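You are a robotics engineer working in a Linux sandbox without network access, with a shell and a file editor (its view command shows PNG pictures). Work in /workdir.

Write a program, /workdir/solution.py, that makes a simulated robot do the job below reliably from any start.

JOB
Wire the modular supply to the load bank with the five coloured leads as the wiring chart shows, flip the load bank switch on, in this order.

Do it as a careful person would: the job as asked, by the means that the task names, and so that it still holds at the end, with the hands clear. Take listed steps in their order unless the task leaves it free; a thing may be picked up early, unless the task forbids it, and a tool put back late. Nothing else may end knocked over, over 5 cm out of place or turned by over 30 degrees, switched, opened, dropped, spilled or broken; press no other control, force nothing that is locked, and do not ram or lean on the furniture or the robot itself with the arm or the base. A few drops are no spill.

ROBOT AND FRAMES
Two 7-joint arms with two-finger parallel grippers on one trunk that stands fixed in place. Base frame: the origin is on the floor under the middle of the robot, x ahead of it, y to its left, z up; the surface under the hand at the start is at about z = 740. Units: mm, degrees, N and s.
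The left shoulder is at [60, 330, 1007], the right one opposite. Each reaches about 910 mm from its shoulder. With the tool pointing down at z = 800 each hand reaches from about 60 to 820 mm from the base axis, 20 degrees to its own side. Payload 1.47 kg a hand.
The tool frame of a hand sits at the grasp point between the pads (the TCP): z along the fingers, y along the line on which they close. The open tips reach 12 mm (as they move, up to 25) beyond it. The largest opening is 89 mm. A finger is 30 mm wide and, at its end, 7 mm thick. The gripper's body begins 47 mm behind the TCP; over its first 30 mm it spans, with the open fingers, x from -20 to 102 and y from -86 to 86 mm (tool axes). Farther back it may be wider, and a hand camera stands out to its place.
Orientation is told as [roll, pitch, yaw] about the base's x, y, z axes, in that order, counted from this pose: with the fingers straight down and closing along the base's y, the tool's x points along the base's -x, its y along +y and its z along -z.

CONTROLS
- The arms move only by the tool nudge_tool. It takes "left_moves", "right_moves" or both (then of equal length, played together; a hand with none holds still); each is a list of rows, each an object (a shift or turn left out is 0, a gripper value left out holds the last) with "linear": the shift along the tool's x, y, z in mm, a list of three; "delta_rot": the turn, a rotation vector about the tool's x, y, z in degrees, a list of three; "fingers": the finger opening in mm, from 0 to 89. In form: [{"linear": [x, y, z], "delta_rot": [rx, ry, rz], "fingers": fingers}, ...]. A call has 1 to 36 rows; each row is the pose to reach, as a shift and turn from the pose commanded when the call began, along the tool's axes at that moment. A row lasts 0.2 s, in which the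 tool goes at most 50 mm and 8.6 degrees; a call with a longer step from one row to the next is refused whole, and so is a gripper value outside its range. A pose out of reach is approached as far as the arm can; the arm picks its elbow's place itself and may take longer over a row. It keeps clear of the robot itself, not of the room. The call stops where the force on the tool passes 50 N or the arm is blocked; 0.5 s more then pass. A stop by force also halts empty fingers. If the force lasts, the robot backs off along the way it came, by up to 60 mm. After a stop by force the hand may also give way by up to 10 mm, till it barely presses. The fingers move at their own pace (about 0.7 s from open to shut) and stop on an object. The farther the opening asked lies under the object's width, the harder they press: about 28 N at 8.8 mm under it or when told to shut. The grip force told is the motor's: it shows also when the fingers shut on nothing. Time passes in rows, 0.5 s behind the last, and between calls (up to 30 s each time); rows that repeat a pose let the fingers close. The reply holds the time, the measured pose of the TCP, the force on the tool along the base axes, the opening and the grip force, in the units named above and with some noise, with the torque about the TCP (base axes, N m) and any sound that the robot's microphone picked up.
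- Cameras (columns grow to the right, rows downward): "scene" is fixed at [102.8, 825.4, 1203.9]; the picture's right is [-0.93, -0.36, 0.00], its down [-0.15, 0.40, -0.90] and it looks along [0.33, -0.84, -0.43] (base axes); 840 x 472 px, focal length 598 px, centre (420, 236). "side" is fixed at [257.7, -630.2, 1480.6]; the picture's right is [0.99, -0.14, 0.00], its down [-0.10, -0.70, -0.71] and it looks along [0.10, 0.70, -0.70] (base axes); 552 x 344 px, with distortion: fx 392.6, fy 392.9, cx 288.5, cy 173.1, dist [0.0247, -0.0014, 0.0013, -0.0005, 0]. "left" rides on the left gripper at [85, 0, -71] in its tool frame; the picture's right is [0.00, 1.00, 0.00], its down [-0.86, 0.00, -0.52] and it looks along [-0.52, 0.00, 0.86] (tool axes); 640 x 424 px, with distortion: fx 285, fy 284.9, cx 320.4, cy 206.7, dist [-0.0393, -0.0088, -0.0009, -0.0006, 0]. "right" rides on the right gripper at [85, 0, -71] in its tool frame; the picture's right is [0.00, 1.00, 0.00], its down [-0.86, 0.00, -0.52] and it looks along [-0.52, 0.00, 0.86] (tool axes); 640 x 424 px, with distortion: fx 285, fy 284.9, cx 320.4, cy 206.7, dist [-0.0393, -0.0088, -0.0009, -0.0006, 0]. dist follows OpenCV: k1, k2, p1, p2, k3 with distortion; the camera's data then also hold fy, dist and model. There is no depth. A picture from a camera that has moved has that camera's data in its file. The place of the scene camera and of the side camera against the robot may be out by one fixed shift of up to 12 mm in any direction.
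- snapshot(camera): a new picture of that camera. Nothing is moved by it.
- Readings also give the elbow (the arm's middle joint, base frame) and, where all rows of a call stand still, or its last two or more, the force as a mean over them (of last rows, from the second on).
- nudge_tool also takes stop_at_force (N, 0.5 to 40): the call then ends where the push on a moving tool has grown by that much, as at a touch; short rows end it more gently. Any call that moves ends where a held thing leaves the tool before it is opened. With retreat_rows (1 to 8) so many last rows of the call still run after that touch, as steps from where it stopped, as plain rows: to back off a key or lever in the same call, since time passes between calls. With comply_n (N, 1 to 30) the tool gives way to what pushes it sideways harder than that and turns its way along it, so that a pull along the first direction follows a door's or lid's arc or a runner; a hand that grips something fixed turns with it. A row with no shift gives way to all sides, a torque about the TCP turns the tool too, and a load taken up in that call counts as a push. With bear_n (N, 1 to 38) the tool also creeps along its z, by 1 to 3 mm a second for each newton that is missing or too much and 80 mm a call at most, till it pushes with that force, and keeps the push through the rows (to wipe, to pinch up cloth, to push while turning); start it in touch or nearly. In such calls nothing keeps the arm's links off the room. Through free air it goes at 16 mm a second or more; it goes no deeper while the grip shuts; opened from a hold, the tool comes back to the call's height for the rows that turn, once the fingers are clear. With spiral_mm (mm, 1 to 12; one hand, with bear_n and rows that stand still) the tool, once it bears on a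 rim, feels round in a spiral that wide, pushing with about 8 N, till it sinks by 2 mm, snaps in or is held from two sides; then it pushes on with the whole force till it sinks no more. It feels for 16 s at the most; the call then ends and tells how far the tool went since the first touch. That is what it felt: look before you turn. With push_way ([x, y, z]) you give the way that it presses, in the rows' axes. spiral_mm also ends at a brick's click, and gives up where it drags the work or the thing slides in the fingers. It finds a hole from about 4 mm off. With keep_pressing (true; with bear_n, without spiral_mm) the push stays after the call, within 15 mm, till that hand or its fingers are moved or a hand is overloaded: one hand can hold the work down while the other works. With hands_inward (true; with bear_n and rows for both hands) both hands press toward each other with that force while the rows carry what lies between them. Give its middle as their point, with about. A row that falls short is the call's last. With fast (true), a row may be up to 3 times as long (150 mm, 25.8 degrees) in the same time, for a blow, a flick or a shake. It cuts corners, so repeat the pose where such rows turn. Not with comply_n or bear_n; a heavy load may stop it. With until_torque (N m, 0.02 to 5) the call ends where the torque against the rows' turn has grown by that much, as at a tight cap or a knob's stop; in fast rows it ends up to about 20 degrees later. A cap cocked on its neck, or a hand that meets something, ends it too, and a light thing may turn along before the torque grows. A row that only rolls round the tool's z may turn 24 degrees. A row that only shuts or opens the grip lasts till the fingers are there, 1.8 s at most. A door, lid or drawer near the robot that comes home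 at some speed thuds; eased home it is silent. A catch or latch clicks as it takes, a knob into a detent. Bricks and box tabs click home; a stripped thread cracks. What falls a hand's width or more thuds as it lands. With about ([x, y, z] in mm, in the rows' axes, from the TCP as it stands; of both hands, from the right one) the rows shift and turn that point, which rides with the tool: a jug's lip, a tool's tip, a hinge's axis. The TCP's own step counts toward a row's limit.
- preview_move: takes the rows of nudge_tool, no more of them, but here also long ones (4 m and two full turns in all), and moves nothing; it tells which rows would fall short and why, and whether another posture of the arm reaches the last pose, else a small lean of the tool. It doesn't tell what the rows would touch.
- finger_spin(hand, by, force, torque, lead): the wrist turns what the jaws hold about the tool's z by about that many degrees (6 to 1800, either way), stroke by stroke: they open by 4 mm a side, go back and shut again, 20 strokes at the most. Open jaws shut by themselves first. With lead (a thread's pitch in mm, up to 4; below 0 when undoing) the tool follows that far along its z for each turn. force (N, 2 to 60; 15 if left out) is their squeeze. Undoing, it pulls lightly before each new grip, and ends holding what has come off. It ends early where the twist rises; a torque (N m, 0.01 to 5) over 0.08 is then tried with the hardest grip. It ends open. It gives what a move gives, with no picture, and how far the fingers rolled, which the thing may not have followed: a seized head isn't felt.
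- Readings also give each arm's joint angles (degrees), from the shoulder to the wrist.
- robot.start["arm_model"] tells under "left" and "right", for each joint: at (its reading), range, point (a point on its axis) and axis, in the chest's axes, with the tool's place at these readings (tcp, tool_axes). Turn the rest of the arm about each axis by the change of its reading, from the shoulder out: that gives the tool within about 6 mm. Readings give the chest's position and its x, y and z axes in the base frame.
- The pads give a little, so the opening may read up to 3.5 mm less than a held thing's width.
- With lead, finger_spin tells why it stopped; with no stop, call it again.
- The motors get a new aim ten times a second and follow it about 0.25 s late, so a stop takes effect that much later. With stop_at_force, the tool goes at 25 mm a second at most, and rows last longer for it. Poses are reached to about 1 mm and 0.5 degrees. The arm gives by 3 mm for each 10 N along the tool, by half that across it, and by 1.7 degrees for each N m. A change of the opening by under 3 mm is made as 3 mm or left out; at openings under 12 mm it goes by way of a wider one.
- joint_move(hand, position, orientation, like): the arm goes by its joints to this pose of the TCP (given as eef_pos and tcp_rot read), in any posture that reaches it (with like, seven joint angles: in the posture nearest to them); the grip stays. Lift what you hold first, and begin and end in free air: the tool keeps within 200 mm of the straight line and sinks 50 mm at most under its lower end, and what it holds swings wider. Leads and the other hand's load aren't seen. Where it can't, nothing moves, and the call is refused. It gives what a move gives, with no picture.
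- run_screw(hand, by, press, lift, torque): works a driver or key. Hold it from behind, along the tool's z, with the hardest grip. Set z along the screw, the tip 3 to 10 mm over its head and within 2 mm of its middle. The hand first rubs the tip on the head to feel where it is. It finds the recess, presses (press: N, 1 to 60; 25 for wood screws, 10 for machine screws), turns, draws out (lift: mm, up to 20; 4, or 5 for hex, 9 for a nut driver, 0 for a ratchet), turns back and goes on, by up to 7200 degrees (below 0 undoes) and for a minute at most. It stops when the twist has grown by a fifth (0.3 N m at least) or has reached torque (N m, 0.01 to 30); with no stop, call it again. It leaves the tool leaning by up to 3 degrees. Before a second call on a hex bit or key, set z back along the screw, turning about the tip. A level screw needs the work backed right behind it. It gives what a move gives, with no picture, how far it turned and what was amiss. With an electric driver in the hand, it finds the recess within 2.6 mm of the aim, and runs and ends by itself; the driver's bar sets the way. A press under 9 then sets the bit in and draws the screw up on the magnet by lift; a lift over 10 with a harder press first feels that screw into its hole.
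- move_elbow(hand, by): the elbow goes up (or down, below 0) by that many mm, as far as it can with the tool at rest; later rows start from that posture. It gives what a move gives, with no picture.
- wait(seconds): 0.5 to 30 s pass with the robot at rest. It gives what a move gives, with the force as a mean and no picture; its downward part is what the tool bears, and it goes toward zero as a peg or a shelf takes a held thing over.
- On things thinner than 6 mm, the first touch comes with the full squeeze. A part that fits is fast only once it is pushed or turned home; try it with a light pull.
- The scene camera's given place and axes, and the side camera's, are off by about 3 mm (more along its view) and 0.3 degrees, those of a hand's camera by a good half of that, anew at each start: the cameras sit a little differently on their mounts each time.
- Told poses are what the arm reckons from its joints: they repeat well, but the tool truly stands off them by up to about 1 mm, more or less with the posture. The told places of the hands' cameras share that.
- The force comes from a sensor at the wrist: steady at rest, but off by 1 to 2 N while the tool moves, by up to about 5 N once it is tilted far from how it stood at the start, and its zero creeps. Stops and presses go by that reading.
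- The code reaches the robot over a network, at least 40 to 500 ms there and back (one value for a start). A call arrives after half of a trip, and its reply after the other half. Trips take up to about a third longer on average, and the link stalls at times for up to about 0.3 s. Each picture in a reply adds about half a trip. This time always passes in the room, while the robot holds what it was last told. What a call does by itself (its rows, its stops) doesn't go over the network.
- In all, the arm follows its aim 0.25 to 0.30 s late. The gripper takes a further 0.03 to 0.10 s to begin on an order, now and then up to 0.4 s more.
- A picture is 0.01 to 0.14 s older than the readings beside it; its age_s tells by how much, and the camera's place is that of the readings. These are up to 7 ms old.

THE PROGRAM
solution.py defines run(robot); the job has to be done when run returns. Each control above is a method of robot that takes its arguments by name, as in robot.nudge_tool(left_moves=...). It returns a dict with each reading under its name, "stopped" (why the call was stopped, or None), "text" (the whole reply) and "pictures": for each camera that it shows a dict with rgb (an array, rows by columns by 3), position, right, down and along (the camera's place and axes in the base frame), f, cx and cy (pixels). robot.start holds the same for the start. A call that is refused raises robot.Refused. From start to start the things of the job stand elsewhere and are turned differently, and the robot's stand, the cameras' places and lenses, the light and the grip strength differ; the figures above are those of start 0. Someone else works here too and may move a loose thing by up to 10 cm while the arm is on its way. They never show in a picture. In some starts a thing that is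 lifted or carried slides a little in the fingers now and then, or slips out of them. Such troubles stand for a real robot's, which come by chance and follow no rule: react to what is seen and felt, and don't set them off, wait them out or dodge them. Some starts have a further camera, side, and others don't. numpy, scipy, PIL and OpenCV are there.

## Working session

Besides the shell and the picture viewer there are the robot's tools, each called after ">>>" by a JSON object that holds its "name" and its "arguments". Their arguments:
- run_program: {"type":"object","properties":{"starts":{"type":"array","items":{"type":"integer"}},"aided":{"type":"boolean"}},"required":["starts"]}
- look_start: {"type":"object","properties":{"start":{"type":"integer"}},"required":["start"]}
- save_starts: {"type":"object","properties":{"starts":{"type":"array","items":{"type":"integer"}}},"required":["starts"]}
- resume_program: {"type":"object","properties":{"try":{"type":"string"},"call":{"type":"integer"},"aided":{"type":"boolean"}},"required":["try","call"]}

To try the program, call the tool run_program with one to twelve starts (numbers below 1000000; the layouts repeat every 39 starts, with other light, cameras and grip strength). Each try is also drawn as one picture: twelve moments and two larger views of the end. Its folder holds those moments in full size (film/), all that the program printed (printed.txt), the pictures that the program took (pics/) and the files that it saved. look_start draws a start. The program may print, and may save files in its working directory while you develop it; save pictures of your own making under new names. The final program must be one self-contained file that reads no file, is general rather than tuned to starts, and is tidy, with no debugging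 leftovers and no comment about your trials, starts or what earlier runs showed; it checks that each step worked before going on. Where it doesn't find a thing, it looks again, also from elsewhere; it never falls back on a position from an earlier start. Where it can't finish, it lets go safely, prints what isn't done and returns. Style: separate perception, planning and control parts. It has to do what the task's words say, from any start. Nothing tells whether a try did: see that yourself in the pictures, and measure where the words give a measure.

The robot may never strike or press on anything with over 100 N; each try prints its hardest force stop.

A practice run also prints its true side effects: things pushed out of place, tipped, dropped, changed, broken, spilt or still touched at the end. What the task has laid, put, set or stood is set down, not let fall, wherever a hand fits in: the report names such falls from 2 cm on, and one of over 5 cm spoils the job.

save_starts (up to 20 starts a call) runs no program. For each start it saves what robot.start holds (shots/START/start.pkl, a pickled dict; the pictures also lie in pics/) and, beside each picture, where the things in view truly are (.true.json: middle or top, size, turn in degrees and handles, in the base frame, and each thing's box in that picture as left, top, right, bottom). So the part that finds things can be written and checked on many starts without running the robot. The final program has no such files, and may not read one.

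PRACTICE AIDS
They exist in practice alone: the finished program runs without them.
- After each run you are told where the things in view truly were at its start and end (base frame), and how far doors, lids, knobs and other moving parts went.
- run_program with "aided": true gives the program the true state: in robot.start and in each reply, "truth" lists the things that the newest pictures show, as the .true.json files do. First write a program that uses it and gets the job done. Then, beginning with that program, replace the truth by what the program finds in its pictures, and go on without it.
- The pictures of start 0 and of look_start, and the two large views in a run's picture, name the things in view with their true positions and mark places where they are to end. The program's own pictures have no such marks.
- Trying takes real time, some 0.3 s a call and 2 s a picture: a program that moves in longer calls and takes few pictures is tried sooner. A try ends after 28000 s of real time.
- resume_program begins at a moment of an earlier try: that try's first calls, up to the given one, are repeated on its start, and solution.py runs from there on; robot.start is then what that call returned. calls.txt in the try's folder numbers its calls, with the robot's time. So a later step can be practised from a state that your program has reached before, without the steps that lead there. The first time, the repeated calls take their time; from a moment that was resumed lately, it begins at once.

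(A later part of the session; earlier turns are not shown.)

```bash
cd /workdir && sed -n 165,225p src/b_perception.py; cat src/c_planning.py
```

```text
    fit = optimize.minimize(lambda shift: -contrast(shift)[0], rough, method="Nelder-Mead",
                            options={"initial_simplex": rough + np.vstack([np.zeros(3), np.eye(3)]),
                                     "xatol": 0.02, "fatol": 1.0})
    return fit.x if -fit.fun > 0.12 else None


def read_glyph(picture, centre, up, half_height, light_ink):
    """The character printed round that point, centred and scaled, as a unit vector."""
    steps = np.linspace(-half_height, half_height, 48)
    points = centre - steps[:, None, None] * up - steps[None, :, None] * np.array([0, 1.0, 0])
    ink = picture.sample(picture.grey, points) * (1 if light_ink else -1)
    low, high = np.percentile(ink, [30, 97])
    ink = np.clip((ink - low) / max(high - low, 1), 0, 1).astype(np.float32)
    blobs, _ = ndimage.label(ink > 0.45)
    rows, columns = np.nonzero(blobs == 1 + np.bincount(blobs[10:-10, 10:-10].ravel(), minlength=2)[1:].argmax())
    if len(rows) == 0:
        return np.zeros(256)
    size = int(np.ptp(rows)) + 3
    middle = ((columns.min() + columns.max()) / 2, (rows.min() + rows.max()) / 2)
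    glyph = cv2.resize(cv2.getRectSubPix(ink, (size, size), middle), (16, 16), interpolation=cv2.INTER_AREA)
    glyph = cv2.GaussianBlur(glyph, (0, 0), 0.7).ravel()
    glyph -= glyph.mean()
    return glyph / max(np.linalg.norm(glyph), 1e-6)


def read_label(picture, socket, hand):
    return read_glyph(picture, socket + [0, 0, 27], np.array([0, 0, 1.0]), 12, light_ink=hand == "left")


def read_chart(chart, labels):
    """For each colour, the index of its socket on either box; None if the chart is unclear.

    The characters on the chart are matched with those printed over the sockets.
    """
    up = turn(0, CHART_TILT)[:, 2]
    rows = CHART_FOOT + np.outer(CHART_ROWS, up)
    tiles = (rows[:, None] + [(0, CHART_TILE_Y, 0), (0, -CHART_TILE_Y, 0)]).reshape(-1, 1, 3)
    rim = grid([0], [-18, -15, 15, 18], [-12, 0, 12]) @ turn(0, CHART_TILT).T
    gaps = grid([0], [-15, 0, 15], [-16.8, 16.8]) @ turn(0, CHART_TILT).T
    gaps = np.concatenate([gaps, grid([0], [-23.5, 23.5], [-12, 12]) @ turn(0, CHART_TILT).T])
    fit = lambda shift: (chart.sample(chart.grey, tiles + gaps + shift).mean()
                         - chart.sample(chart.grey, tiles + rim + shift).mean())
    trials = grid([0], np.arange(-16, 17, 2), np.arange(-12, 13, 2)) @ turn(0, CHART_TILT).T
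    rows = rows + climb(fit, max(trials, key=fit), [2, 1, 1], halvings=2)[0]

    places = {}
    for hand in HANDS:
        on_chart = [read_glyph(chart, row + [0, SIDE[hand] * CHART_TILE_Y, 0], up, 13.5, True) for row in rows]
        likeness = np.array(on_chart) @ np.array(labels[hand]).T
        _, places[hand] = optimize.linear_sum_assignment(-likeness)
        if likeness[range(5), places[hand]].min() < 0.55:
            return None

    bar = grid([0], np.r_[-110:-60:5, 65:115:5], [-3, 0, 3]) @ turn(0, CHART_TILT).T
    shares = np.array([np.bincount(chart.labels_at(row + bar), minlength=9)[:5] / len(bar) for row in rows])
    _, colours = optimize.linear_sum_assignment(-shares)
    if np.sort(shares[range(5), colours])[1] < 0.5:
        return None
    return {COLOURS[colour]: {hand: int(places[hand][row]) for hand in HANDS}
            for row, colour in enumerate(colours)}


# ======================================================================================
# Planning
# ======================================================================================

# A READY grasp can put the plug straight in; the others serve to bring it to a better place.
READY, BODY, CORD = "ready", "body", "cord"
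PLUG_OPENING, CORD_OPENING = 26.0, 18.0
CARRY_HEIGHT, TRAVEL_HEIGHT = 84.0, 135.0
HANDS_APART, ROLLING_LEAN = 320.0, 51.0
# With its wrist any nearer the shoulder, an arm folds up and swings its elbow into the room.
WRIST_BACK, LEAST_REACH = 247.0, 200.0


@dataclass
class End:
    """A loose end of a lead, with the hand that is to plug it in and the socket that holds the other end."""
    colour: str
    hand: str
    cord: np.ndarray
    plug: Plug = None
    anchor: np.ndarray = None
    picture: Picture = None

    @property
    def place(self):
        return self.plug.centre if self.plug else np.array([*self.cord[0], BODY_HALF[2]])

    @property
    def heading(self):
        return self.plug.heading if self.plug else heading_of(self.cord[0] - self.cord[:8][-1])


@dataclass
class Grasp:
    """A way to take an end: risk tells how much is in the way, along how far back it holds."""
    end: End
    kind: str
    hand: str
    tool: np.ndarray
    effort: float
    risk: float
    along: float

    @property
    def opening(self):
        return CORD_OPENING if self.kind == CORD else PLUG_OPENING

    def backed_off(self, distance):
        return moved(self.tool, -distance * tool_axes(self.tool)[:, 2])

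    def holding(self, plug, lean):
        """The tool's pose when the plug that this grasp holds lies like that."""
        return body_grip(plug, self.tool[5] + plug.heading - self.end.heading, self.along, lean)


@dataclass
class History:
    """What has been tried so far, so that what didn't help isn't done over and over."""
    rounds: Counter = field(default_factory=Counter)
    rolls: Counter = field(default_factory=Counter)
    failed_grasps: list = field(default_factory=list)
    moved_ends: list = field(default_factory=list)


@functools.cache
def hand_points(opening):
    spread = lambda low, high: np.linspace(low, high, int((high - low) // 14) + 2)
    return np.concatenate([grid(*map(spread, low, high)) for low, high in hand_blocks(opening)])


def wrist_yaw(hand, heading):
    """The yaw at which that hand's wrist reaches that heading, or None."""
    yaw = wrapped(heading, around=SIDE[hand] * 120)
    return yaw if -15 <= SIDE[hand] * yaw <= 250 else None


def body_grip(plug, yaw, back=GRIP_BACK, lean=0.0):
    """The tool's pose for holding that plug; a leaning hand keeps its lower tip off the table."""
    tool = pose(plug.at(-back), yaw, plug.pitch * direction(yaw - plug.heading)[0], lean)
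    rise = GRIP_RISE + (0.6 if abs(lean) > 14 else 0)
    return moved(tool, -rise * tool_axes(tool)[:, 2])


def under_fingers(tool, inner, outer, half_width=17):
    """Points under either finger, between these distances from the middle."""
    across = np.arange(inner, outer, 1.5)
    patch = grid(np.arange(-half_width, half_width + 1, 2), np.r_[-across, across], [TIP_REACH])
    return tool[:3] + patch @ tool_axes(tool).T


def share_of_others(table, points, colour):
    """The share of these points at which the table map shows another lead."""
    labels = table.read(table.labels, points)
    return ((labels <= WHITE) & (labels != COLOURS.index(colour))).mean()


def share_of_things(table, points):
    labels = table.read(table.labels, points)
    return ((labels <= WHITE) | (labels == DARK)).mean()


def body_risk(table, colour, plug, tool, back):
    """How much lies under the fingers, on the plug, or across the cord that they also hold."""
    tips, side = under_fingers(tool, 12, 21), direction(plug.heading + 90)
    plugs = table.read(table.bulky, tips)
    risk = (2.5 * share_of_things(table, tips) + 10 * (table.read(table.labels, tips) == DARK).mean()
            + 20 * ((plugs != TABLE) & (plugs != COLOURS.index(colour))).mean())
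    if plug.centre[2] < 10:
        body = plug.at(np.arange(max(-11, -back - 16), min(12, 17 - back)))
        risk += min(2.5, 20 * share_of_others(table, body[:, None] + np.outer([-5, 0, 5], side), colour))
    if back != GRIP_BACK:
        behind = plug.at(np.arange(-back - 16, -back + 17))
        risk += min(2.5, 12 * share_of_others(table, behind[:, None] + np.outer([-10, 10], side), colour))
    return risk


def body_grasps(end, table):
    """The ways to take that end by its plug."""
    if end.plug is None or end.plug.centre[2] < 2:
        return
    for reverse, lean, back in itertools.product((0, 180), (0, -10, 10, -18, 18), (GRIP_BACK, 18, -4, -16)):
        yaw = wrist_yaw(end.hand, end.heading + reverse)
        if yaw is None:
            continue
        tool = body_grip(end.plug, yaw, back, lean)
        ready = not reverse and not lean and back == GRIP_BACK
        effort = 0 if ready else 1.2 + 0.01 * abs(lean) + 0.01 * abs(back - GRIP_BACK)
        risk = body_risk(table, end.colour, end.plug, tool, back)
        yield Grasp(end, READY if ready else BODY, end.hand, tool, effort, risk, back)


def cord_grasps(end, table):
    """The ways to take that end by its cord."""
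    cord, own = end.cord, COLOURS.index(end.colour)
    for index, askew, reverse in itertools.product(range(6, len(cord) - 8, 2), (0, -11, 11, -22, 22), (0, 180)):
        along, piece = index * CORD_STEP, cord[index - 4:index + 5]
        if end.anchor is not None and np.linalg.norm(cord[index] - end.anchor[:2]) < 110:
            continue
        hand = end.hand if SIDE[end.hand] * cord[index, 1] > -60 else other_hand(end.hand)
        yaw = wrist_yaw(hand, heading_of(piece[0] - piece[-1]) + askew + reverse)
        if yaw is None:
            continue
        tool = pose((*cord[index], TIP_REACH), yaw)
        if not table.read(table.top, tool[:3] - [15, 0, 0]):
            continue
        between = under_fingers(tool, 0.7, 7)
        effort = (1.6 + 0.004 * along + 0.002 * abs(abs(yaw) - 90) + 0.01 * abs(askew)
                  + 0.01 * max(0, 130 - (len(cord) - index) * CORD_STEP))
        risk = (16 * share_of_things(table, under_fingers(tool, 7, 19))
                + 16 * (share_of_things(table, between) - (table.read(table.labels, between) == own).mean())
                + 10 * (table.read(table.bulky, under_fingers(tool, 16, 25, 10)) != TABLE).mean()
                + 2 * (table.read(table.labels, piece) != own).mean())
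        yield Grasp(end, CORD, hand, tool, effort, risk, along)


def trailed_plugs(grasp, shifts):
    """Where the plug ends up, trailing like the last link of a chain, for each pull on the cord."""
    end = grasp.end
    trailing = end.cord[:int(grasp.along / CORD_STEP) + 1][::-1]
    tip = end.place if end.plug else end.place - BOOT_END * direction(end.heading)
    line = resampled(np.vstack([trailing, tip[:2]]), 1.0)
    joints = np.linspace(0, len(line) - 1, max(2, round(len(line) / 75) + 1)).astype(int)
    chains = np.repeat(line[joints][None], len(shifts), 0)
    links = np.linalg.norm(np.diff(line[joints], axis=0), axis=1)
    for share in np.linspace(0, 1, 30):
        chains[:, 0] = line[0] + share * shifts
        for k, link in enumerate(links):
            lag = chains[:, k + 1] - chains[:, k]
            chains[:, k + 1] = chains[:, k] + link * lag / np.linalg.norm(lag, axis=1, keepdims=True)
    return [Plug(np.array([*chain[-1], BODY_HALF[2]]), heading_of(chain[-1] - chain[-2])) for chain in chains]


def loose_ends(colour, lead, open_hands, anchor):
    """The lead's loose ends; of two, the one more to the left goes to the supply."""
    if len(open_hands) == 1:
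        return [End(colour, open_hands[0], lead.cord, lead.plugs[0], anchor)]
    ends = [End(colour, None, lead.cord, lead.plugs[0]), End(colour, None, lead.cord[::-1], lead.plugs[1])]
    ends.sort(key=lambda end: -end.place[1])
    for end, hand in zip(ends, HANDS):
        end.hand = hand
    return ends


def finished_loop(sockets):
    """About where a cord will lie once it joins these two sockets."""
    middle, half = np.mean(sockets, 0), abs(sockets[0][1] - sockets[1][1]) / 2
    depth = np.sqrt(2 * (CORD_LENGTH / np.pi) ** 2 - half ** 2)
    angles = np.linspace(0, np.pi, 80)
    return np.stack([-33 - depth * np.sin(angles), middle[1] + half * np.cos(angles)], 1)


class Planner:
    """Decides what to take and where to bring it, from one look over the table."""

    def __init__(self, table, shoulders, history):
        self.table, self.shoulders, self.history = table, shoulders, history

    def clearance(self, tool, opening=PLUG_OPENING):
        """How far the hand stays from the boxes, the switch and the chart, and from the shoulders."""
        points = tool[:3] + hand_points(opening) @ tool_axes(tool).T
        wrist = tool[:3] - WRIST_BACK * tool_axes(tool)[:, 2]
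        return min(distance_to_blocks(points, (*BOXES.values(), KNOB_TRACK, CHART)).min(),
                   np.linalg.norm((wrist - self.shoulders)[:, :2], axis=1).min() - LEAST_REACH)

    def bad_record(self, colour, kind, tool):
        """Each failed grasp of that lead at the same place counts against a new one."""
        return sum(1.5 if failed.kind == kind else 0.3 for failed in self.history.failed_grasps
                   if failed.end.colour == colour and np.linalg.norm(failed.tool[:3] - tool[:3]) < 14)

    def cost(self, grasp):
        return grasp.effort + grasp.risk + self.bad_record(grasp.end.colour, grasp.kind, grasp.tool)

    def best_grasp(self, end, close=None):
        """The cheapest grasp that has room, or None; close is a finer map round the plug."""
        grasps = sorted([*body_grasps(end, close or self.table), *cord_grasps(end, self.table)], key=self.cost)
        return next((grasp for grasp in grasps if self.clearance(grasp.tool, grasp.opening) > 3), None)

    def view_from_above(self, end):
        """A pose that puts the hand's camera nearly straight over that end."""
        yaws = [wrist_yaw(end.hand, end.heading), wrist_yaw(end.hand, end.heading + 180)]
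        yaw = next(yaw for yaw in yaws if yaw is not None)
        views = [pose((*(end.place + ahead * direction(yaw) + [aside, 0, 0])[:2], TRAVEL_HEIGHT), yaw)
                 for aside in (0, 30, -30, 60, -60, 100, -100) for ahead in (55, 25, 0)]
        return max(views, key=lambda view: min(self.clearance(view), 8))

    def overhangs(self, end):
        """Whether that end lies at the table's edge or hangs over it."""
        return not self.table.read(self.table.top, end.place + grid([-18, 18], [-18, 18], [0])).all()

    def next_colour(self, ends, loops, lies_on):
        """The lead to do next: one that might fall, else upper ones and those that are free to be
        taken, but none whose loop would bury a loose plug."""
        def hindrance(end):
            grasp = self.best_grasp(end)
            return min(grasp.risk, 3) if grasp else 3

        def cramped(end):
            return end.plug and end.place[0] > -120 and self.clearance(body_grip(end.plug, end.heading)) < 3

        def harm(first, later):
            buried = sum(np.exp(-(np.linalg.norm(loops[first] - end.place[:2], axis=1).min() / 28) ** 2)
                         for end in ends[later])
            nearer = ends[later][0].cord[:, 0].mean() > ends[first][0].cord[:, 0].mean()
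            return (2.0 * ((later, first) in lies_on) + 2.0 * buried + 0.7 * nearer
                    + 1.2 * any(map(cramped, ends[later])) + 1.5 * (len(ends[later]) < len(ends[first])))

        def reluctance(colour):
            return (2.0 * max(0, max(map(hindrance, ends[colour])) - 0.5) + max(0, self.history.rounds[colour] - 5)
                    - 12 * any(map(self.overhangs, ends[colour])))

        def cost(order):
            return firsts[order[0]] + sum(harms[pair] for pair in itertools.combinations(order, 2))

        harms = {pair: harm(*pair) for pair in itertools.permutations(ends, 2)}
        firsts = {colour: reluctance(colour) for colour in ends}
        return min(itertools.permutations(ends), key=cost)[0]

    def awkwardness(self, end, plug):
        """How hard it would be to take that end's plug if it lay like this, or a little sprung aside."""
        table, tool = self.table, body_grip(plug, plug.heading)
        sprung = tool + [6, 0, 0, 0, 0, np.clip(SIDE[end.hand] * 90 - wrapped(plug.heading), -15, 15)]
        around = plug.centre + grid(np.arange(-36, 33, 4), np.arange(-28, 29, 4), [0]) @ turn(plug.heading).T
        margin = plug.centre + grid([-45, 45], [-45, 45], [0])
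        left_before = sum(earlier.colour == end.colour and np.linalg.norm(earlier.place - plug.centre) < 30
                          for earlier in self.history.moved_ends)
        x, y = plug.centre[:2]
        return (2.0 * (wrist_yaw(end.hand, plug.heading) is None)
                + 2.0 * np.clip((12 - min(self.clearance(tool), self.clearance(sprung))) / 10, 0, None) ** 0.5
                + 16 * share_of_others(table, around, end.colour)
                + 5 * share_of_others(table, under_fingers(tool, 0.7, 25, 21), end.colour)
                + self.bad_record(end.colour, READY, tool) + 0.6 * left_before
                + 8 * (~table.read(table.top, margin)).mean()
                + max(0, x + 30) / 50 + max(0, -SIDE[end.hand] * y) / 60 + max(0, abs(y) - 400) / 60)

    def resting_places(self, end, plug):
        """Pairs (cost, plug): the ways to lay a held plug down, the clearest and nearest first."""
        turns = {np.clip(wrapped(heading - plug.heading), -60, 60)
                 for heading in (plug.heading, SIDE[end.hand] * 70, SIDE[end.hand] * 20)}
        far_end = end.cord[-1] if end.anchor is None else end.anchor[:2]
        span = max(CORD_LENGTH - 20, np.linalg.norm(plug.centre[:2] - far_end))

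        def cost(other):
            stretch = max(0, np.linalg.norm(other.centre[:2] - far_end) - span)
            return (self.awkwardness(end, other) + np.linalg.norm(other.centre - plug.centre) / 140
                    + stretch / (60 if end.anchor is None else 3) + abs(other.heading - plug.heading) / 100)

        shifts = grid(np.arange(-135, 136, 15), SIDE[end.hand] * np.arange(-90, 241, 30), [0])
        places = [Plug(np.array([*plug.centre[:2], BODY_HALF[2]]) + shift, plug.heading + angle)
                  for shift in shifts for angle in turns]
        return sorted(((cost(place), place) for place in places), key=lambda pair: pair[0])

    def laying_pose(self, grasp, plug):
        """Where the hand should lay that plug down, as it holds it."""
        tools = (grasp.holding(place, grasp.tool[3]) for _, place in self.resting_places(grasp.end, plug))
        return next((tool for tool in tools if self.clearance(tool) > 3), grasp.tool)

    def rolling_poses(self, grasp, plug):
        """Poses that rest a plug, held on its side, so far over on its edge that it will fall flat.

        A twisted cord may undo a roll, so the way that was tried less often is preferred.
        """
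        rolls = []
        for cost, place in self.resting_places(grasp.end, plug)[:300]:
            for lean in (-ROLLING_LEAN, ROLLING_LEAN):
                tool = grasp.holding(Plug(place.centre + [0, 0, 1], place.heading), lean)
                if self.clearance(tool) > 8:
                    low_part = tool[:3] + grid([-15, 0, 15], [0], np.arange(-70, 0, 4)) @ tool_axes(tool).T
                    clutter = share_of_others(self.table, low_part, grasp.end.colour)
                    rolls.append((cost + 12 * clutter + 0.8 * self.history.rolls[grasp.end.colour, lean], tool))
        return [tool for _, tool in sorted(rolls, key=lambda pair: pair[0])]

    def tow_shift(self, grasp):
        """The pull on a held cord that brings its plug to the best place, or None."""
        end, table = grasp.end, self.table
        away = heading_of(grasp.tool[:2] - end.cord[max(0, int((grasp.along - 75) / CORD_STEP))])
        shifts = np.array([length * direction(away + angle) for length in range(50, 201, 30)
                           for angle in range(-90, 91, 15)])

        def possible(shift):
            target = grasp.tool[:3] + shift
            slack = end.anchor is None or np.linalg.norm((target - end.anchor)[:2]) < CORD_LENGTH - grasp.along
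            return (slack and table.read(table.top, target - [50, 0, 0]) and SIDE[grasp.hand] * target[1] > -170
                    and all(self.clearance(moved(grasp.tool, share * shift), CORD_OPENING) > 2
                            for share in (0.15, 0.3, 0.5, 1)))

        costs = [self.awkwardness(end, plug) + np.linalg.norm(shift) / 120 if possible(shift) else np.inf
                 for shift, plug in zip(shifts, trailed_plugs(grasp, shifts[:, :2]))]
        return shifts[np.argmin(costs)] if np.isfinite(min(costs)) else None

    def correct(self, grasp, picture):
        """Fit the grasp to a last picture; False if the lead no longer lies as planned."""
        end, tool = grasp.end, grasp.tool
        if grasp.kind == CORD:
            seen = cord_in_view(picture, end.colour, tool[:3])
            if seen is None:
                return False
            place, heading = seen
            across = direction(heading + 90)
            centred = moved(tool, across * ((place - tool[:2]) @ across[:2]))
            aligned = pose(centred[:3], tool[5] + np.clip(wrapped(2 * (heading - tool[5])) / 2, -15, 15))
            choices = aligned, centred
        else:
            plug = plug_in_two_views(end.picture, picture, end.colour, end.plug)
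            if plug is None:
                return False
            level = Plug(plug.at(-grasp.along) + grasp.along * direction(plug.heading), plug.heading)
            choices = [grasp.holding(plug, tool[3]), grasp.holding(level, tool[3])]
            # A plug that stands on an edge is taken with the hand leaning square to its faces.
            tilt = wrapped(4 * plug.roll) / 4 * direction(tool[5] - plug.heading)[0]
            if abs(tilt) > 9.5:
                choices.insert(0, grasp.holding(plug, np.clip(tilt, -35, 35)))
            end.plug = plug
        grasp.tool = max(choices, key=lambda choice: min(self.clearance(choice, grasp.opening), 3))
        return self.clearance(grasp.tool, grasp.opening) > 1


def entry_pose(plug, tool, socket):
    """The tool's pose that puts the held plug's nose level at the socket's mouth, or None."""
    pitch = np.clip(tool[4] - plug.pitch, -15, 5)
    if abs(plug.pitch + pitch - tool[4]) > 6:
        return None
    nose = turn(0, pitch - tool[4]) @ turn(-tool[5]) @ (plug.at(NOSE_TIP) - tool[:3])
    entry = pose(socket - nose * [1, 0, 1], pitch=pitch)
    # A hand that would brush the neighbouring plugs uses some of the socket's play.
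    return moved(entry, (0, 0, np.clip(socket[2] + GRIP_RISE - entry[2], 0, 1.2)))


def carry_path(tool, socket):
    """From a grasp on the table to just above and before the socket, low over the other leads."""
    lifted = moved(tool, -12 * direction(tool[5]))
    lifted[0], lifted[2] = min(lifted[0], -50), CARRY_HEIGHT
    hover = pose((socket[0] - GRIP_BACK - NOSE_TIP - 16, socket[1], CARRY_HEIGHT))
    return [moved(tool, (0, 0, 14)), lifted, hover]
```

```bash
cd /workdir && cat src/d_control.py
```

```text
# ======================================================================================
# Control
# ======================================================================================

ROW_SHIFT, ROW_TURN, MAX_ROWS = 45.0, 7.2, 36
LOWEST_ELBOW = 1100.0
TOUCH_FORCE, SNAG_FORCE, PUSH_FORCE = 4.0, 10.0, 41.0
# What the opening reads on a cord, on a plug, and on a plug held squarely by its narrow faces.
CORD_WIDTHS, PLUG_WIDTHS, FLAT_WIDTHS = (2.0, 6.5), (12.5, 21.0), (15.6, 18.0)


class Rig:
    """The two arms and their cameras, in the bench frame."""

    def __init__(self, robot):
        self.robot, self.reply, self.sounds = robot, robot.start, ""
        self.origin, self.yaw = np.zeros(3), 0.0
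        self.camera_offsets = {hand: np.zeros(3) for hand in HANDS}
        self.table_chroma = dict.fromkeys(HANDS)
        self.postures = {}
        self.aims = {hand: np.zeros(6) for hand in HANDS}
        self._aim_where_it_is(HANDS)

    def set_frame(self, origin, yaw):
        """Go on in the frame that has this origin and yaw in the present one."""
        for hand, aim in self.aims.items():
            self.aims[hand] = pose((aim[:3] - origin) @ turn(yaw), aim[5] - yaw, aim[4], aim[3])
        self.origin, self.yaw = self.origin + turn(self.yaw) @ origin, self.yaw + yaw

    def tool(self, hand):
        lean, pitch, yaw = self.reply[f"{hand}_tcp_rot"]
        position = (self.reply[f"{hand}_eef_pos"] - self.origin) @ turn(self.yaw)
        return pose(position, wrapped(yaw - self.yaw, self.aims[hand][5]), pitch, lean)

    def shoulders(self):
        start = self.robot.start
        points = np.array([start["arm_model"][hand]["point"][0] for hand in HANDS])
        return (start["chest position"] + points @ start["chest axes"] - self.origin) @ turn(self.yaw)

    def force(self, hand):
        return np.array(self.reply[f"{hand}_contact_force"]) @ turn(self.yaw)

    def width(self, hand):
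        return self.reply[f"{hand}_width"]

    def holds_plug(self, hand):
        return PLUG_WIDTHS[0] < self.width(hand) < PLUG_WIDTHS[1]

    def listen(self):
        self.sounds = ""

    def latched(self):
        """Whether a plug was heard to snap in, and not to pop out again, since listen."""
        return self.sounds.rfind("snap") > self.sounds.rfind("pop")

    def look(self, hand):
        shot, tool = self.robot.snapshot(camera=hand)["pictures"][hand], self.tool(hand)
        position = (shot["position"] - self.origin) @ turn(self.yaw) + tool_axes(tool) @ self.camera_offsets[hand]
        axes = np.array([shot["right"], shot["down"], shot["along"]]) @ turn(self.yaw)
        return Picture(shot, position, axes, tool, self.width(hand), self.table_chroma[hand])

    def move(self, paths, fingers=None, guard=None, hold=0):
        """Lead the hands through their lists of poses together; False if they were stopped.

        fingers maps hands to openings, and guard is the rise in force that ends the move.
        """
        hands, fingers = list(paths), fingers or {}
        rows = self._rows(paths)
        rows += [rows[-1]] * hold
        while rows:
            turned = [abs(row[:, 3:] - [self.aims[hand][3:] for hand in hands]).max() for row in rows]
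            count = min([MAX_ROWS, len(rows)] + [k for k, angle in enumerate(turned) if angle > 140])
            part, rows = rows[:count], rows[count:]
            arguments = {f"{hand}_moves": [self._step(hand, row[k], fingers.get(hand)) for row in part]
                         for k, hand in enumerate(hands)}
            self.reply = self.robot.nudge_tool(**arguments, **({"stop_at_force": guard} if guard else {}))
            self.sounds += " ".join(line for line in self.reply["text"].splitlines() if line.startswith("heard"))
            if not self.reply["stopped"]:
                self.aims.update(zip(hands, part[-1]))
                continue
            self._aim_where_it_is(hands)
            if "left the tool" not in self.reply["stopped"]:
                return False
            # One hand has lost what it held; the move goes on, and the caller sees the empty grip.
            here = np.array([self.aims[hand] for hand in hands])
            rest = part[np.argmin([abs(row - here).sum() for row in part]):] + rows
            rows = self._rows({hand: [row[k] for row in rest] for k, hand in enumerate(hands)})
        return True

    def go(self, hand, *path, fingers=None, **options):
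        return self.move({hand: path}, {hand: fingers}, **options)

    def shift(self, hand, shift, **options):
        return self.go(hand, moved(self.aims[hand], shift), **options)

    def travel(self, paths, fingers=None):
        """A move through free air; True if the hands arrived."""
        self.move(paths, fingers, hold=1)
        astray = [hand for hand in paths if np.linalg.norm((self.tool(hand) - self.aims[hand])[:3]) > 2.5]
        self._aim_where_it_is(astray)
        return all(np.linalg.norm((self.tool(hand) - path[-1])[:3]) < 6 for hand, path in paths.items())

    def grip(self, hand, opening):
        self.go(hand, self.aims[hand], fingers=opening, hold=2)
        return self.width(hand)

    def open_wide(self):
        if min(map(self.width, HANDS)) < OPEN - 3:
            self.move({hand: [self.aims[hand]] for hand in HANDS}, dict.fromkeys(HANDS, OPEN), hold=1)

    def reaches(self, hand, *path):
        reply = self.robot.preview_move(**{f"{hand}_moves": [self._step(hand, tool, None) for tool in path]})
        return "every row is in reach" in reply["text"]

    def trim(self, hand, target):
        """Take out what the arm is off that pose by its own reading."""
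        error = (target - self.tool(hand))[:3]
        if 0.5 < np.linalg.norm(error) < 4:
            self.shift(hand, error, hold=1)

    def lift_elbow(self, hand):
        """Raise an elbow that has sunk toward the height of the furniture behind the robot."""
        if self.reply[f"{hand}_elbow"][2] < LOWEST_ELBOW:
            with contextlib.suppress(self.robot.Refused):
                self.reply = self.robot.move_elbow(hand=hand, by=LOWEST_ELBOW + 60 - self.reply[f"{hand}_elbow"][2])
                self._aim_where_it_is([hand])

    def keep_posture(self, hand):
        """In free air, undo the elbow's drift since the first call of this at the same pose."""
        angles = np.array(self.reply[f"{hand}_joint angles"])
        usual = self.postures.setdefault(hand, angles)
        if abs(angles - usual).max() > 15:
            with contextlib.suppress(self.robot.Refused):
                self.reply = self.robot.joint_move(hand=hand, position=self.reply[f"{hand}_eef_pos"],
                                                   orientation=self.reply[f"{hand}_tcp_rot"], like=usual.tolist())
                self._aim_where_it_is([hand])

    def _aim_where_it_is(self, hands):
        self.aims.update({hand: self.tool(hand) for hand in hands})

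    def _rows(self, paths):
        rows, last = [], np.array([self.aims[hand] for hand in paths])
        for waypoint in np.stack(list(paths.values()), 1):
            change = waypoint - last
            count = max(1, np.linalg.norm(change[:, :3], axis=1).max() / ROW_SHIFT,
                        np.linalg.norm(change[:, 3:], axis=1).max() / ROW_TURN)
            rows += list(np.linspace(last, waypoint, int(np.ceil(count)) + 1)[1:])
            last = waypoint
        return rows

    def _step(self, hand, target, opening):
        axes = tool_axes(self.aims[hand])
        row = {"linear": ((target - self.aims[hand])[:3] @ axes).tolist(),
               "delta_rot": Rotation.from_matrix(axes.T @ tool_axes(target)).as_rotvec(degrees=True).tolist()}
        return row if opening is None else {**row, "fingers": float(opening)}


def rise(rig, hand):
    """Draw the hand back along its fingers, then up to where it may travel."""
    tool = rig.aims[hand]
    if tool[2] < TRAVEL_HEIGHT - 5:
        backed = moved(tool, -30 * tool_axes(tool)[:, 2])
        rig.travel({hand: [backed, pose((*backed[:2], max(TRAVEL_HEIGHT, backed[2])), tool[5])]})


def close_on(rig, grasp):
    """From just above, go down and grip; returns the width held, or None if the way is blocked."""
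    hand, target = grasp.hand, grasp.tool
    if grasp.kind == CORD:
        rig.go(hand, grasp.backed_off(-2.5), guard=TOUCH_FORCE)
        if rig.tool(hand)[2] > target[2] + 3:
            return None
        rig.shift(hand, (0, 0, 0.3))
    elif rig.go(hand, target, guard=TOUCH_FORCE, hold=1):
        rig.trim(hand, target)
    elif rig.tool(hand)[2] > target[2] + 4:
        return None
    return rig.grip(hand, 0)


def lower_to(rig, hand, target, lift=None):
    """Carry what is held to that pose and lower it till it rests; where it snags, lower it there."""
    here = rig.aims[hand]
    lift = max(22, lift or min(0.3 * np.linalg.norm((target - here)[:2]), 50))
    slope = (target - here)[:3] * np.clip((lift - 22) / 160, 0, 0.25)
    path = [moved(here, (0, 0, 22)), moved(here, slope + [0, 0, lift]),
            moved(target, -slope + [0, 0, lift]), moved(target, (0, 0, 22))]
    if rig.go(hand, *path, guard=SNAG_FORCE):
        rig.go(hand, target, guard=TOUCH_FORCE)
    else:
        rig.shift(hand, (0, 0, target[2] - rig.aims[hand][2]), guard=TOUCH_FORCE)


def set_down(rig, hand, target, opening, lift=None):
    lower_to(rig, hand, target, lift)
    rig.grip(hand, opening)
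    rise(rig, hand)


def roll_over(rig, hand, target):
    """Rest the held plug on its edge, and draw the loosened fingers off sideways to tip it flat."""
    lower_to(rig, hand, target)
    rig.shift(hand, (0, 0, 1.5), fingers=19, hold=3)
    rig.shift(hand, -32 * tool_axes(target)[:, 2] * [1, 1, 0], guard=SNAG_FORCE)
    rig.shift(hand, (0, 0, 8), fingers=PLUG_OPENING, hold=2)
    rise(rig, hand)


def push_home(rig, hand, entry):
    """From a first touch, push along x till the plug snaps in; returns how far it went in.

    The push goes in steps, between which the hand gives way across it and keeps its angles.
    """
    touched, limited = rig.tool(hand)[0], 0
    for _ in range(10):
        force, tool = rig.force(hand), rig.tool(hand)
        missed = -force[0] > 18 and tool[0] < touched + 1.1
        if rig.latched() or missed or limited == 3 or not rig.holds_plug(hand):
            break
        step = np.clip((PUSH_FORCE + force[0]) / 1.8, 0.5, 4.5)
        limited += step < 3
        change = [step, 0.15 * force[1], 0.25 * force[2] + 0.25 * step, *(entry - tool)[3:]]
        rig.go(hand, rig.aims[hand] + change, hold=1)
    # The push is taken off, so that the hand doesn't spring forward when it lets go.
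    tool = rig.tool(hand)
    rig.go(hand, pose(tool[:3] + [2, 0, 0], pitch=entry[4]), hold=1)
    return tool[0] - touched


def flip_switch(rig, hand, knob):
    """Push the knob along its track with the shut fingers, till it clicks over or stops."""
    beside = pose(knob + [0, 27, 22])
    rig.travel({hand: [moved(beside, (0, 0, 45))]}, {hand: 0})
    rig.grip(hand, 0)
    rig.go(hand, beside, guard=TOUCH_FORCE)
    rig.listen()
    for _ in range(16):
        rig.shift(hand, (0, -4, 0), hold=1)
        push, at_end = rig.force(hand)[1], rig.tool(hand)[1] < KNOB_ON[1] + 23
        if push > PUSH_FORCE - 5 or (push > 3 and (at_end or "click" in rig.sounds)):
            break
    rig.go(hand, moved(rig.tool(hand), (0, 5, 0)))
    rig.shift(hand, (0, 0, 50))


def let_go(rig, hand):
    """Lower whatever the hand still holds till it rests, and open."""
    if CORD_WIDTHS[0] < rig.width(hand) < PLUG_WIDTHS[1] and rig.reply[f"{hand}_grip_force"] > 10:
        rig.shift(hand, (0, 0, TIP_REACH - rig.aims[hand][2]), guard=TOUCH_FORCE)
        rig.grip(hand, PLUG_OPENING)
    rise(rig, hand)
```

```bash
cd /workdir && cat src/e_job.py; cat build.py; cat dev/debug.py
```

```text
# ======================================================================================
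# The job
# ======================================================================================

MAX_ROUNDS = 60


class Unfinished(Exception):
    """The job can't go on."""


class Job:
    """The steps of the job, and what is known so far of the bench and the leads."""

    def __init__(self, robot):
        self.rig = Rig(robot)
        self.sockets, self.wiring = {}, {}
        self.seated = {colour: set() for colour in COLOURS}
        self.history, self.planner = History(), None

    def socket(self, colour, hand):
        return self.sockets[hand][self.wiring[colour][hand]]

    def open_hands(self, colour):
        return [hand for hand in HANDS if hand not in self.seated[colour]]

    def wired(self):
        return not any(self.open_hands(colour) for colour in COLOURS)

    def look_with_both(self, x, y, z, pitch):
        """A picture from either hand, mirroring each other; they open only there, clear of the cords."""
        rig, paths = self.rig, {hand: [pose((x, SIDE[hand] * y, z), pitch=pitch)] for hand in HANDS}
        for _ in range(3):
            if rig.travel(paths) or not rig.reply["stopped"]:
                rig.open_wide()
                return {hand: rig.look(hand) for hand in HANDS}
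            for hand in HANDS:
                rig.lift_elbow(hand)
                rig.shift(hand, (0, 0, 30))
        raise Unfinished("an arm is blocked")

    @staticmethod
    def parked(hand):
        return pose((-110, SIDE[hand] * 330, 240))

    # ---- finding the bench

    def find_bench(self):
        """Find the boxes from high up; the same pictures calibrate the hands' cameras."""
        rig, taken = self.rig, []
        for x, y, z, pitch in ((400, 220, 1030, 20), (400, 190, 1100, -5), (350, 260, 1120, -15), (450, 170, 1140, 5)):
            taken.append(self.look_with_both(x, y, z, pitch))
            if len(taken) == 1:
                rig.table_chroma = {hand: taken[0][hand].table_chroma for hand in HANDS}
            elif (frame := find_boxes(list(taken[-1].values()))) is not None:
                break
        else:
            raise Unfinished("the supply and the load bank weren't found")
        rig.camera_offsets = {hand: camera_offset([pictures[hand] for pictures in taken]) for hand in HANDS}
        rig.set_frame(np.array([*frame[:2], TABLE_HEIGHT]), frame[2])

    def find_sockets(self):
        """Measure both rows of sockets, and lay the frame along them."""
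        rig = self.rig
        for nearer in (0, 10, -15):
            level = self.look_with_both(-115 + nearer, 125, 105, -25)
            steep = self.look_with_both(-55 + nearer, 125, 120, -8)
            shifts = {hand: socket_shift([level[hand], steep[hand]], hand) for hand in HANDS}
            if any(shift is None for shift in shifts.values()):
                continue
            middles = {hand: SOCKETS[hand].mean(0) + shifts[hand] for hand in HANDS}
            origin = (shifts["left"] + shifts["right"]) / 2
            origin[2] *= abs(origin[2]) > 3
            yaw = heading_of(middles["left"] - middles["right"]) - 90
            yaw *= abs(yaw) > 0.6
            rig.set_frame(origin, yaw)
            self.sockets = {hand: SOCKETS[hand] - SOCKETS[hand].mean(0) + (middles[hand] - origin) @ turn(yaw)
                            for hand in HANDS}
            return
        raise Unfinished("the sockets weren't found")

    def read_wiring(self):
        """Read the labels over the sockets and then the chart; each attempt looks from elsewhere."""
        for nearer, hand, x, z in ((0, "left", -130, 360), (12, "right", -110, 340), (-12, "left", -80, 330)):
            faces = self.look_with_both(-115 + nearer, 125, 105, -25)
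            labels = {side: [read_label(faces[side], socket, side) for socket in self.sockets[side]] for side in HANDS}
            paths = {side: [self.parked(side)] for side in HANDS}
            paths[hand] = [pose((x, SIDE[hand] * 20, z), SIDE[hand] * 5, pitch=-35)]
            self.rig.travel(paths)
            self.wiring = read_chart(self.rig.look(hand), labels)
            if self.wiring:
                return
        raise Unfinished("the wiring chart couldn't be read")

    # ---- wiring

    def survey(self, attempt):
        """The table from above; later attempts look from somewhat other places."""
        aside = (0, 40, -30)[attempt % 3]
        near_edge = 370 - self.rig.origin[0]
        rows = [self.look_with_both(x, 200 + aside, 275, 12) for x in (-45, near_edge)]
        if not aside:
            for hand in HANDS:
                self.rig.keep_posture(hand)
        return TableMap([picture for row in rows for picture in row.values()])

    def work_on_a_lead(self, table):
        """Choose a lead, and either plug it in or bring an end of it to a better place."""
        self.planner = Planner(table, self.rig.shoulders(), self.history)
        leads, ends = {}, {}
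        for colour in filter(self.open_hands, COLOURS):
            anchors = [self.socket(colour, hand) for hand in self.seated[colour]]
            if lead := table.lead(colour, anchors):
                leads[colour] = lead
                ends[colour] = loose_ends(colour, lead, self.open_hands(colour), anchors[0] if anchors else None)
        if not ends:
            return False
        loops = {colour: finished_loop([self.socket(colour, hand) for hand in HANDS]) for colour in ends}
        colour = self.planner.next_colour(ends, loops, table.lies_on(leads))
        self.history.rounds[colour] += 1

        grasps = self.choose_grasps(ends[colour])
        ready = [grasp for grasp in grasps if grasp.kind == READY]
        if ready and (len(ready) == len(grasps) or self.history.rounds[colour] % 7 == 0):
            self.connect(ready)
        elif grasps:
            self.rearrange(min((grasp for grasp in grasps if grasp.kind != READY), key=self.planner.cost))
        return bool(grasps)

    def choose_grasps(self, ends):
        """Look closely at the ends, and find the best grasp for each that has one."""
        rig, table = self.rig, self.planner.table
        if len(ends) == 2 and ends[0].place[1] - ends[1].place[1] < HANDS_APART:
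            ends = [max(ends, key=lambda end: SIDE[end.hand] * end.place[1])]
        paths = {hand: [self.parked(hand)] for hand in HANDS}
        paths.update({end.hand: [self.planner.view_from_above(end)] for end in ends})
        rig.travel(paths, dict.fromkeys(HANDS, PLUG_OPENING))
        grasps = []
        for end in ends:
            end.picture = rig.look(end.hand)
            plug, close = plug_in_view(end.picture, end.colour, end.place)
            if end.plug and not plug and close.read(close.labels, end.place) == TABLE:
                return []
            end.plug = plug if plug and table.read(table.top, plug.centre) else None
            grasps.append(self.planner.best_grasp(end, close))
        return [grasp for grasp in grasps if grasp]

    def take(self, grasp):
        """Go over the grasp, correct it by a last look, and grip; returns the width held or None."""
        rig, hand = self.rig, grasp.hand
        above = grasp.backed_off(55)
        path = [above]
        if np.linalg.norm((above - rig.aims[hand])[:2]) > 70 or abs(above[5] - rig.aims[hand][5]) > 20 or above[3]:
            path.insert(0, grasp.backed_off(110))
        width = None
        rig.lift_elbow(hand)
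        if rig.travel({hand: path}, {hand: grasp.opening}) and self.planner.correct(grasp, rig.look(hand)):
            rig.go(hand, grasp.backed_off(40))
            width = close_on(rig, grasp)
        low, high = CORD_WIDTHS if grasp.kind == CORD else PLUG_WIDTHS
        if width is not None and low < width < high:
            return width
        self.history.failed_grasps.append(grasp)
        rig.grip(hand, grasp.opening)
        rise(rig, hand)
        return None

    def rearrange(self, grasp):
        """Bring an end to a better place, by towing its cord or by carrying its plug."""
        rig, hand = self.rig, grasp.hand
        other = other_hand(hand)
        rig.travel({other: [self.parked(other)]})
        shift = self.planner.tow_shift(grasp) if grasp.kind == CORD else None
        if grasp.kind == CORD and shift is None:
            self.history.failed_grasps.append(grasp)
        elif self.take(grasp) is None:
            return
        elif grasp.kind == CORD:
            set_down(rig, hand, moved(grasp.tool, shift + [0, 0, 1.5]), grasp.opening, min(0.5 * grasp.along, 60))
        else:
            self.lay_down(grasp)

    def lay_down(self, grasp):
        """Lay the held plug flat on a clear place, rolling it over if it is held on its side."""
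        rig, hand, end = self.rig, grasp.hand, grasp.end
        change = rig.aims[hand] - grasp.tool
        plug = Plug(end.place + change[:3], end.heading + change[5])
        self.history.moved_ends.append(end)
        if rig.width(hand) < FLAT_WIDTHS[0]:
            for tool in self.planner.rolling_poses(grasp, plug)[:24:2]:
                if rig.reaches(hand, moved(tool, (0, 0, 50)), tool):
                    self.history.rolls[end.colour, tool[3]] += 1
                    roll_over(rig, hand, tool)
                    return
        set_down(rig, hand, self.planner.laying_pose(grasp, plug), PLUG_OPENING)

    def connect(self, grasps):
        """Take the plugs, carry them together before their sockets, and put them in."""
        rig, held = self.rig, []
        for grasp in grasps:
            width = self.take(grasp)
            deep = rig.tool(grasp.hand)[2] < grasp.tool[2] + 2
            if width is not None and FLAT_WIDTHS[0] < width < FLAT_WIDTHS[1] and deep:
                held.append(grasp)
                continue
            for other in held:
                rig.grip(other.hand, PLUG_OPENING)
                rise(rig, other.hand)
            if width is not None:
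                self.history.failed_grasps.append(grasp)
                self.lay_down(grasp)
            return
        colour = held[0].end.colour
        arrived = rig.move({grasp.hand: carry_path(rig.aims[grasp.hand], self.socket(colour, grasp.hand))
                            for grasp in held}, guard=SNAG_FORCE, hold=1)
        for grasp in held:
            if arrived and rig.holds_plug(grasp.hand) and self.insert(colour, grasp.hand):
                self.seated[colour].add(grasp.hand)
            elif rig.holds_plug(grasp.hand):
                self.lay_down(grasp)
            else:
                rise(rig, grasp.hand)
        self.check_seats()

    def insert(self, colour, hand):
        """Put the plug that hovers before its socket in; if that fails, it is still held."""
        rig, socket = self.rig, self.socket(colour, hand)
        hover, ahead = rig.aims[hand], GRIP_BACK
        for higher in (0, 1.2, 2.5, -2.5):
            picture = rig.look(hand)
            plug = plug_in_hand(picture, ahead)
            entry = plug and entry_pose(plug, picture.tool, socket + [0, 0, higher])
            if entry is None or not rig.holds_plug(hand):
                break
            before = moved(entry, (-9, 0, 0))
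            if not rig.go(hand, before, guard=SNAG_FORCE, hold=1):
                break
            rig.trim(hand, before)
            rig.listen()
            rig.shift(hand, (22, 0, 0), guard=TOUCH_FORCE)
            entered = push_home(rig, hand, entry) > 3
            if entered and not rig.latched():
                push_home(rig, hand, entry)
            if rig.latched():
                rig.grip(hand, 22)
                rise(rig, hand)
                return True
            # A nose that has met the box's face tells how far the plug stands out of the fingers.
            ahead -= rig.tool(hand)[0] - entry[0]
            rig.shift(hand, (-16, 0, 0), hold=1)
            if entered or abs(ahead - GRIP_BACK) > 5:
                break
        rig.go(hand, hover)
        return False

    def check_seats(self):
        """Look at all plugs put in so far; press home those that stand out, and strike off lost ones."""
        for presses_left in (2, 1, 0):
            pictures, proud = self.look_with_both(-25, 125, TRAVEL_HEIGHT, 0), []
            for colour in COLOURS:
                for hand in list(self.seated[colour]):
                    gap = seat_gap(pictures[hand], colour, self.socket(colour, hand))
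                    if gap is None:
                        self.seated[colour].discard(hand)
                    elif gap > 3:
                        proud.append((colour, hand, gap))
            if not proud or not presses_left:
                return
            for plug in proud:
                self.press_home(*plug)

    def press_home(self, colour, hand, gap):
        rig = self.rig
        grip = body_grip(Plug(self.socket(colour, hand) - [BODY_HALF[0] + gap, 0, 0], 0), 0)
        rig.travel({hand: [moved(grip, (0, 0, 30))]}, {hand: 22})
        if rig.go(hand, grip, guard=TOUCH_FORCE, hold=1) and rig.grip(hand, 0) > PLUG_WIDTHS[0]:
            rig.listen()
            push_home(rig, hand, grip)
        rig.grip(hand, 22)
        rise(rig, hand)

    def wire(self):
        idle = 0
        for _ in range(MAX_ROUNDS):
            idle = 0 if self.work_on_a_lead(self.survey(idle)) else idle + 1
            if self.wired():
                return
            if idle > 6:
                break
        raise Unfinished("not all leads could be plugged in")

    # ---- switching on

    def switch_on(self):
        """Look at the knob and flip it, till it is seen to stand at ON."""
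        for nearer in (0, 0, 20, -20, 0):
            knob = knob_place(self.look_with_both(10 + nearer, 125, 190, 0)["right"])
            if knob is not None and knob[1] < KNOB_ON[1] + 5:
                return
            if knob is not None:
                self.rig.travel({"left": [self.parked("left")]})
                flip_switch(self.rig, "right", knob)
        raise Unfinished("the load bank's switch wasn't seen to be on")

    def clear_hands(self):
        if self.sockets:
            for hand in HANDS:
                let_go(self.rig, hand)
            self.rig.travel({hand: [self.parked(hand)] for hand in HANDS})
            self.rig.open_wide()


def run(robot):
    job = Job(robot)
    try:
        job.find_bench()
        job.find_sockets()
        job.read_wiring()
        job.wire()
        job.switch_on()
    except (Unfinished, robot.Refused) as trouble:
        unwired = [colour for colour in COLOURS if job.open_hands(colour)]
        print(f"Not done: {trouble}. Leads not wired: {', '.join(unwired) or 'none'}. The switch isn't seen to be on.")
    finally:
        job.clear_hands()
import sys,glob
parts=sorted(glob.glob('src/[a-e]_*.py'))
s=''.join(open(p).read() for p in parts).rstrip()+'\n'
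open('dev/sol.py','w').write(s)
for extra in sys.argv[1:]:
    if extra!='final': s+='\n\n'+open(extra).read()
if len(sys.argv)>1: open('solution.py','w').write(s)
import pickle, sys, time, traceback
np.set_printoptions(precision=1, suppress=True, linewidth=220)
CAP = 1300
_LOG = open('log.txt', 'w'); _S = {'n': 0, 'rig': None, 'truth': [], 'calls': 0}
def log(*a):
    print(*a, file=_LOG, flush=True)
def _who():
    names = [f.name for f in traceback.extract_stack() if f.name not in ('_who', '_look', '_move', 'go', 'shift', 'travel', 'wrapper', '<dictcomp>', '<listcomp>', 'look_with_both')]
    return names[-1]
_look0, _move0 = Rig.look, Rig.move
def _look(self, hand):
    p = _look0(self, hand); _S['rig'] = self
    lens = {k: v for k, v in p.lens.items() if k != 'rgb'}
    T = _S.get('snap', {}).get('truth') or []
    T = [dict(t, centre=(np.array(t['centre']) - self.origin) @ turn(self.yaw)) for t in T if 'centre' in t]
    _S['truth'] = T
    with open('data.pkl', 'ab') as f:
        pickle.dump(dict(png=cv2.imencode('.png', p.lens['rgb'])[1], lens=lens, position=p.position, axes=p.axes, tool=p.tool, width=self.width(hand),
                         chroma=p.table_chroma, cam=hand, tag=_who(), truth=T), f)
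    log('  PIC', _S['n'], _who(), hand); _S['n'] += 1
    return p
def _move(self, paths, fingers=None, guard=None, hold=0):
    n0 = len(self.sounds); ok = _move0(self, paths, fingers, guard, hold)
    for h in paths:
        log('    mv', f"{self.reply['clock']:.1f}", _who(), h, np.array(paths[h][-1]), 'err', self.tool(h) - paths[h][-1], 'F', self.force(h), 'w', self.width(h), 'g', self.reply[h + '_grip_force'], 'J4', self.reply[h + '_joint angles'][3], 'J7', self.reply[h + '_joint angles'][6], 'E', np.array(self.reply[h + '_elbow']).round(), self.sounds[n0:], (self.reply['stopped'] or '')[:70])
    return ok
Rig.look, Rig.move = _look, _move
def _fmt(v):
    if isinstance(v, Grasp): return f"<{v.end.colour} {v.kind} {v.hand} {v.tool} risk {v.risk:.2f} cost {v.effort + v.risk:.2f} along {v.along}>"
    if isinstance(v, Plug): return f"<plug {v.centre} h {v.heading:.1f} p {v.pitch:.1f} r {v.roll:.0f} s {v.score:.2f}>"
    if isinstance(v, (list, tuple)): return '[' + ', '.join(map(_fmt, v[:3])) + ']'
    if isinstance(v, float): return f"{v:.2f}"
    if isinstance(v, (np.ndarray, str, int, bool, dict, set, type(None), np.bool_)): return str(v)[:260]
    return '.'
def _true(colour, near):
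    T = [t for t in _S['truth'] if t['name'].endswith((colour or '') + ' lead plug')]
    if not T: return ''
    t = min(T, key=lambda t: np.linalg.norm(t['centre'] - near))
    return f"TRUE {t['centre']} h {t['yaw'] + 90} tilt {t['tilt']} z {t['foot_top_z']}"
def _wrap(owner, name, extra=None):
    f = owner[name] if isinstance(owner, dict) else getattr(owner, name)
    def wrapper(*a, **k):
        r = f(*a, **k); log(name.upper(), _fmt(r), extra(r, *a) if extra else ''); return r
    if isinstance(owner, dict): owner[name] = wrapper
    else: setattr(owner, name, staticmethod(wrapper) if isinstance(owner.__dict__[name], staticmethod) else wrapper)
G = globals()
for _n in ('camera_offset', 'find_boxes', 'socket_shift', 'read_chart', 'knob_place', 'push_home', 'cord_in_view'): _wrap(G, _n)
for _n in ('tow_shift', 'laying_pose', 'rolling_poses'): _wrap(Planner, _n)
_wrap(Planner, 'next_colour', lambda r, s, ends, loops, on, *_: f"{on} " + ' '.join(f"{c[0]}:{e.place[:2].round()}{'' if e.plug else '?'}" for c in ends for e in ends[c]))
_wrap(G, 'plug_in_view', lambda r, p, c, near: _true(c, near))
_wrap(G, 'plug_in_hand', lambda r, p, a: f"ahead {a:.1f} tool {p.tool} " + _true(None, p.tool[:3] + [7, 0, -24]))
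_keep0 = Rig.keep_posture
def _keep(self, hand):
    a = np.array(self.reply[hand + '_joint angles']); e = self.reply[hand + '_elbow']; _keep0(self, hand)
    log('POSTURE', f"{self.reply['clock']:.0f}", hand, a, e, '->', np.array(self.reply[hand + '_joint angles']), self.tool(hand))
    if self.reply['clock'] > CAP: raise Unfinished('debug cap')
Rig.keep_posture = _keep
_wrap(G, 'seat_gap', lambda r, p, c, s: f"{c} {s} " + _true(c, s))
_wrap(Job, 'choose_grasps'); _wrap(Job, 'take', lambda r, j, g: _fmt(g)); _wrap(Job, 'insert', lambda r, j, c, h: f"{c} {h}")
_wrap(Planner, 'correct', lambda r, s, g, p: _fmt(g.end.plug) + ' ' + _true(g.end.colour, g.tool[:3]))
_wrap(Job, 'find_sockets', lambda r, j: '') if False else None
_wire0 = Job.wire
def _wire(self):
    if self.rig.robot.start['clock'] > 1:
        pictures = self.look_with_both(-25, 125, TRAVEL_HEIGHT, 0)
        for c in COLOURS:
            for h in HANDS:
                gap = seat_gap(pictures[h], c, self.socket(c, h))
                if gap is not None and abs(gap) < 2: self.seated[c].add(h)
        global CAP; CAP = self.rig.reply['clock'] + RESUME_CAP
    _wire0(self)
Job.wire = _wire
RESUME_CAP = 400
_run0 = run
class _Robot:
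    def __init__(s, r): s._r = r
    def __getattr__(s, k): return getattr(s._r, k)
    def snapshot(s, **k):
        _S['snap'] = s._r.snapshot(**k); return _S['snap']
def run(robot):
    t = time.time(); robot = _Robot(robot)
    try: _run0(robot)
    except Exception: log(traceback.format_exc()); raise
    finally: log('END', _S['rig'].reply['clock'], 'real', time.time() - t, 'cpu', time.process_time(), 'origin', _S['rig'].origin, _S['rig'].yaw)
```

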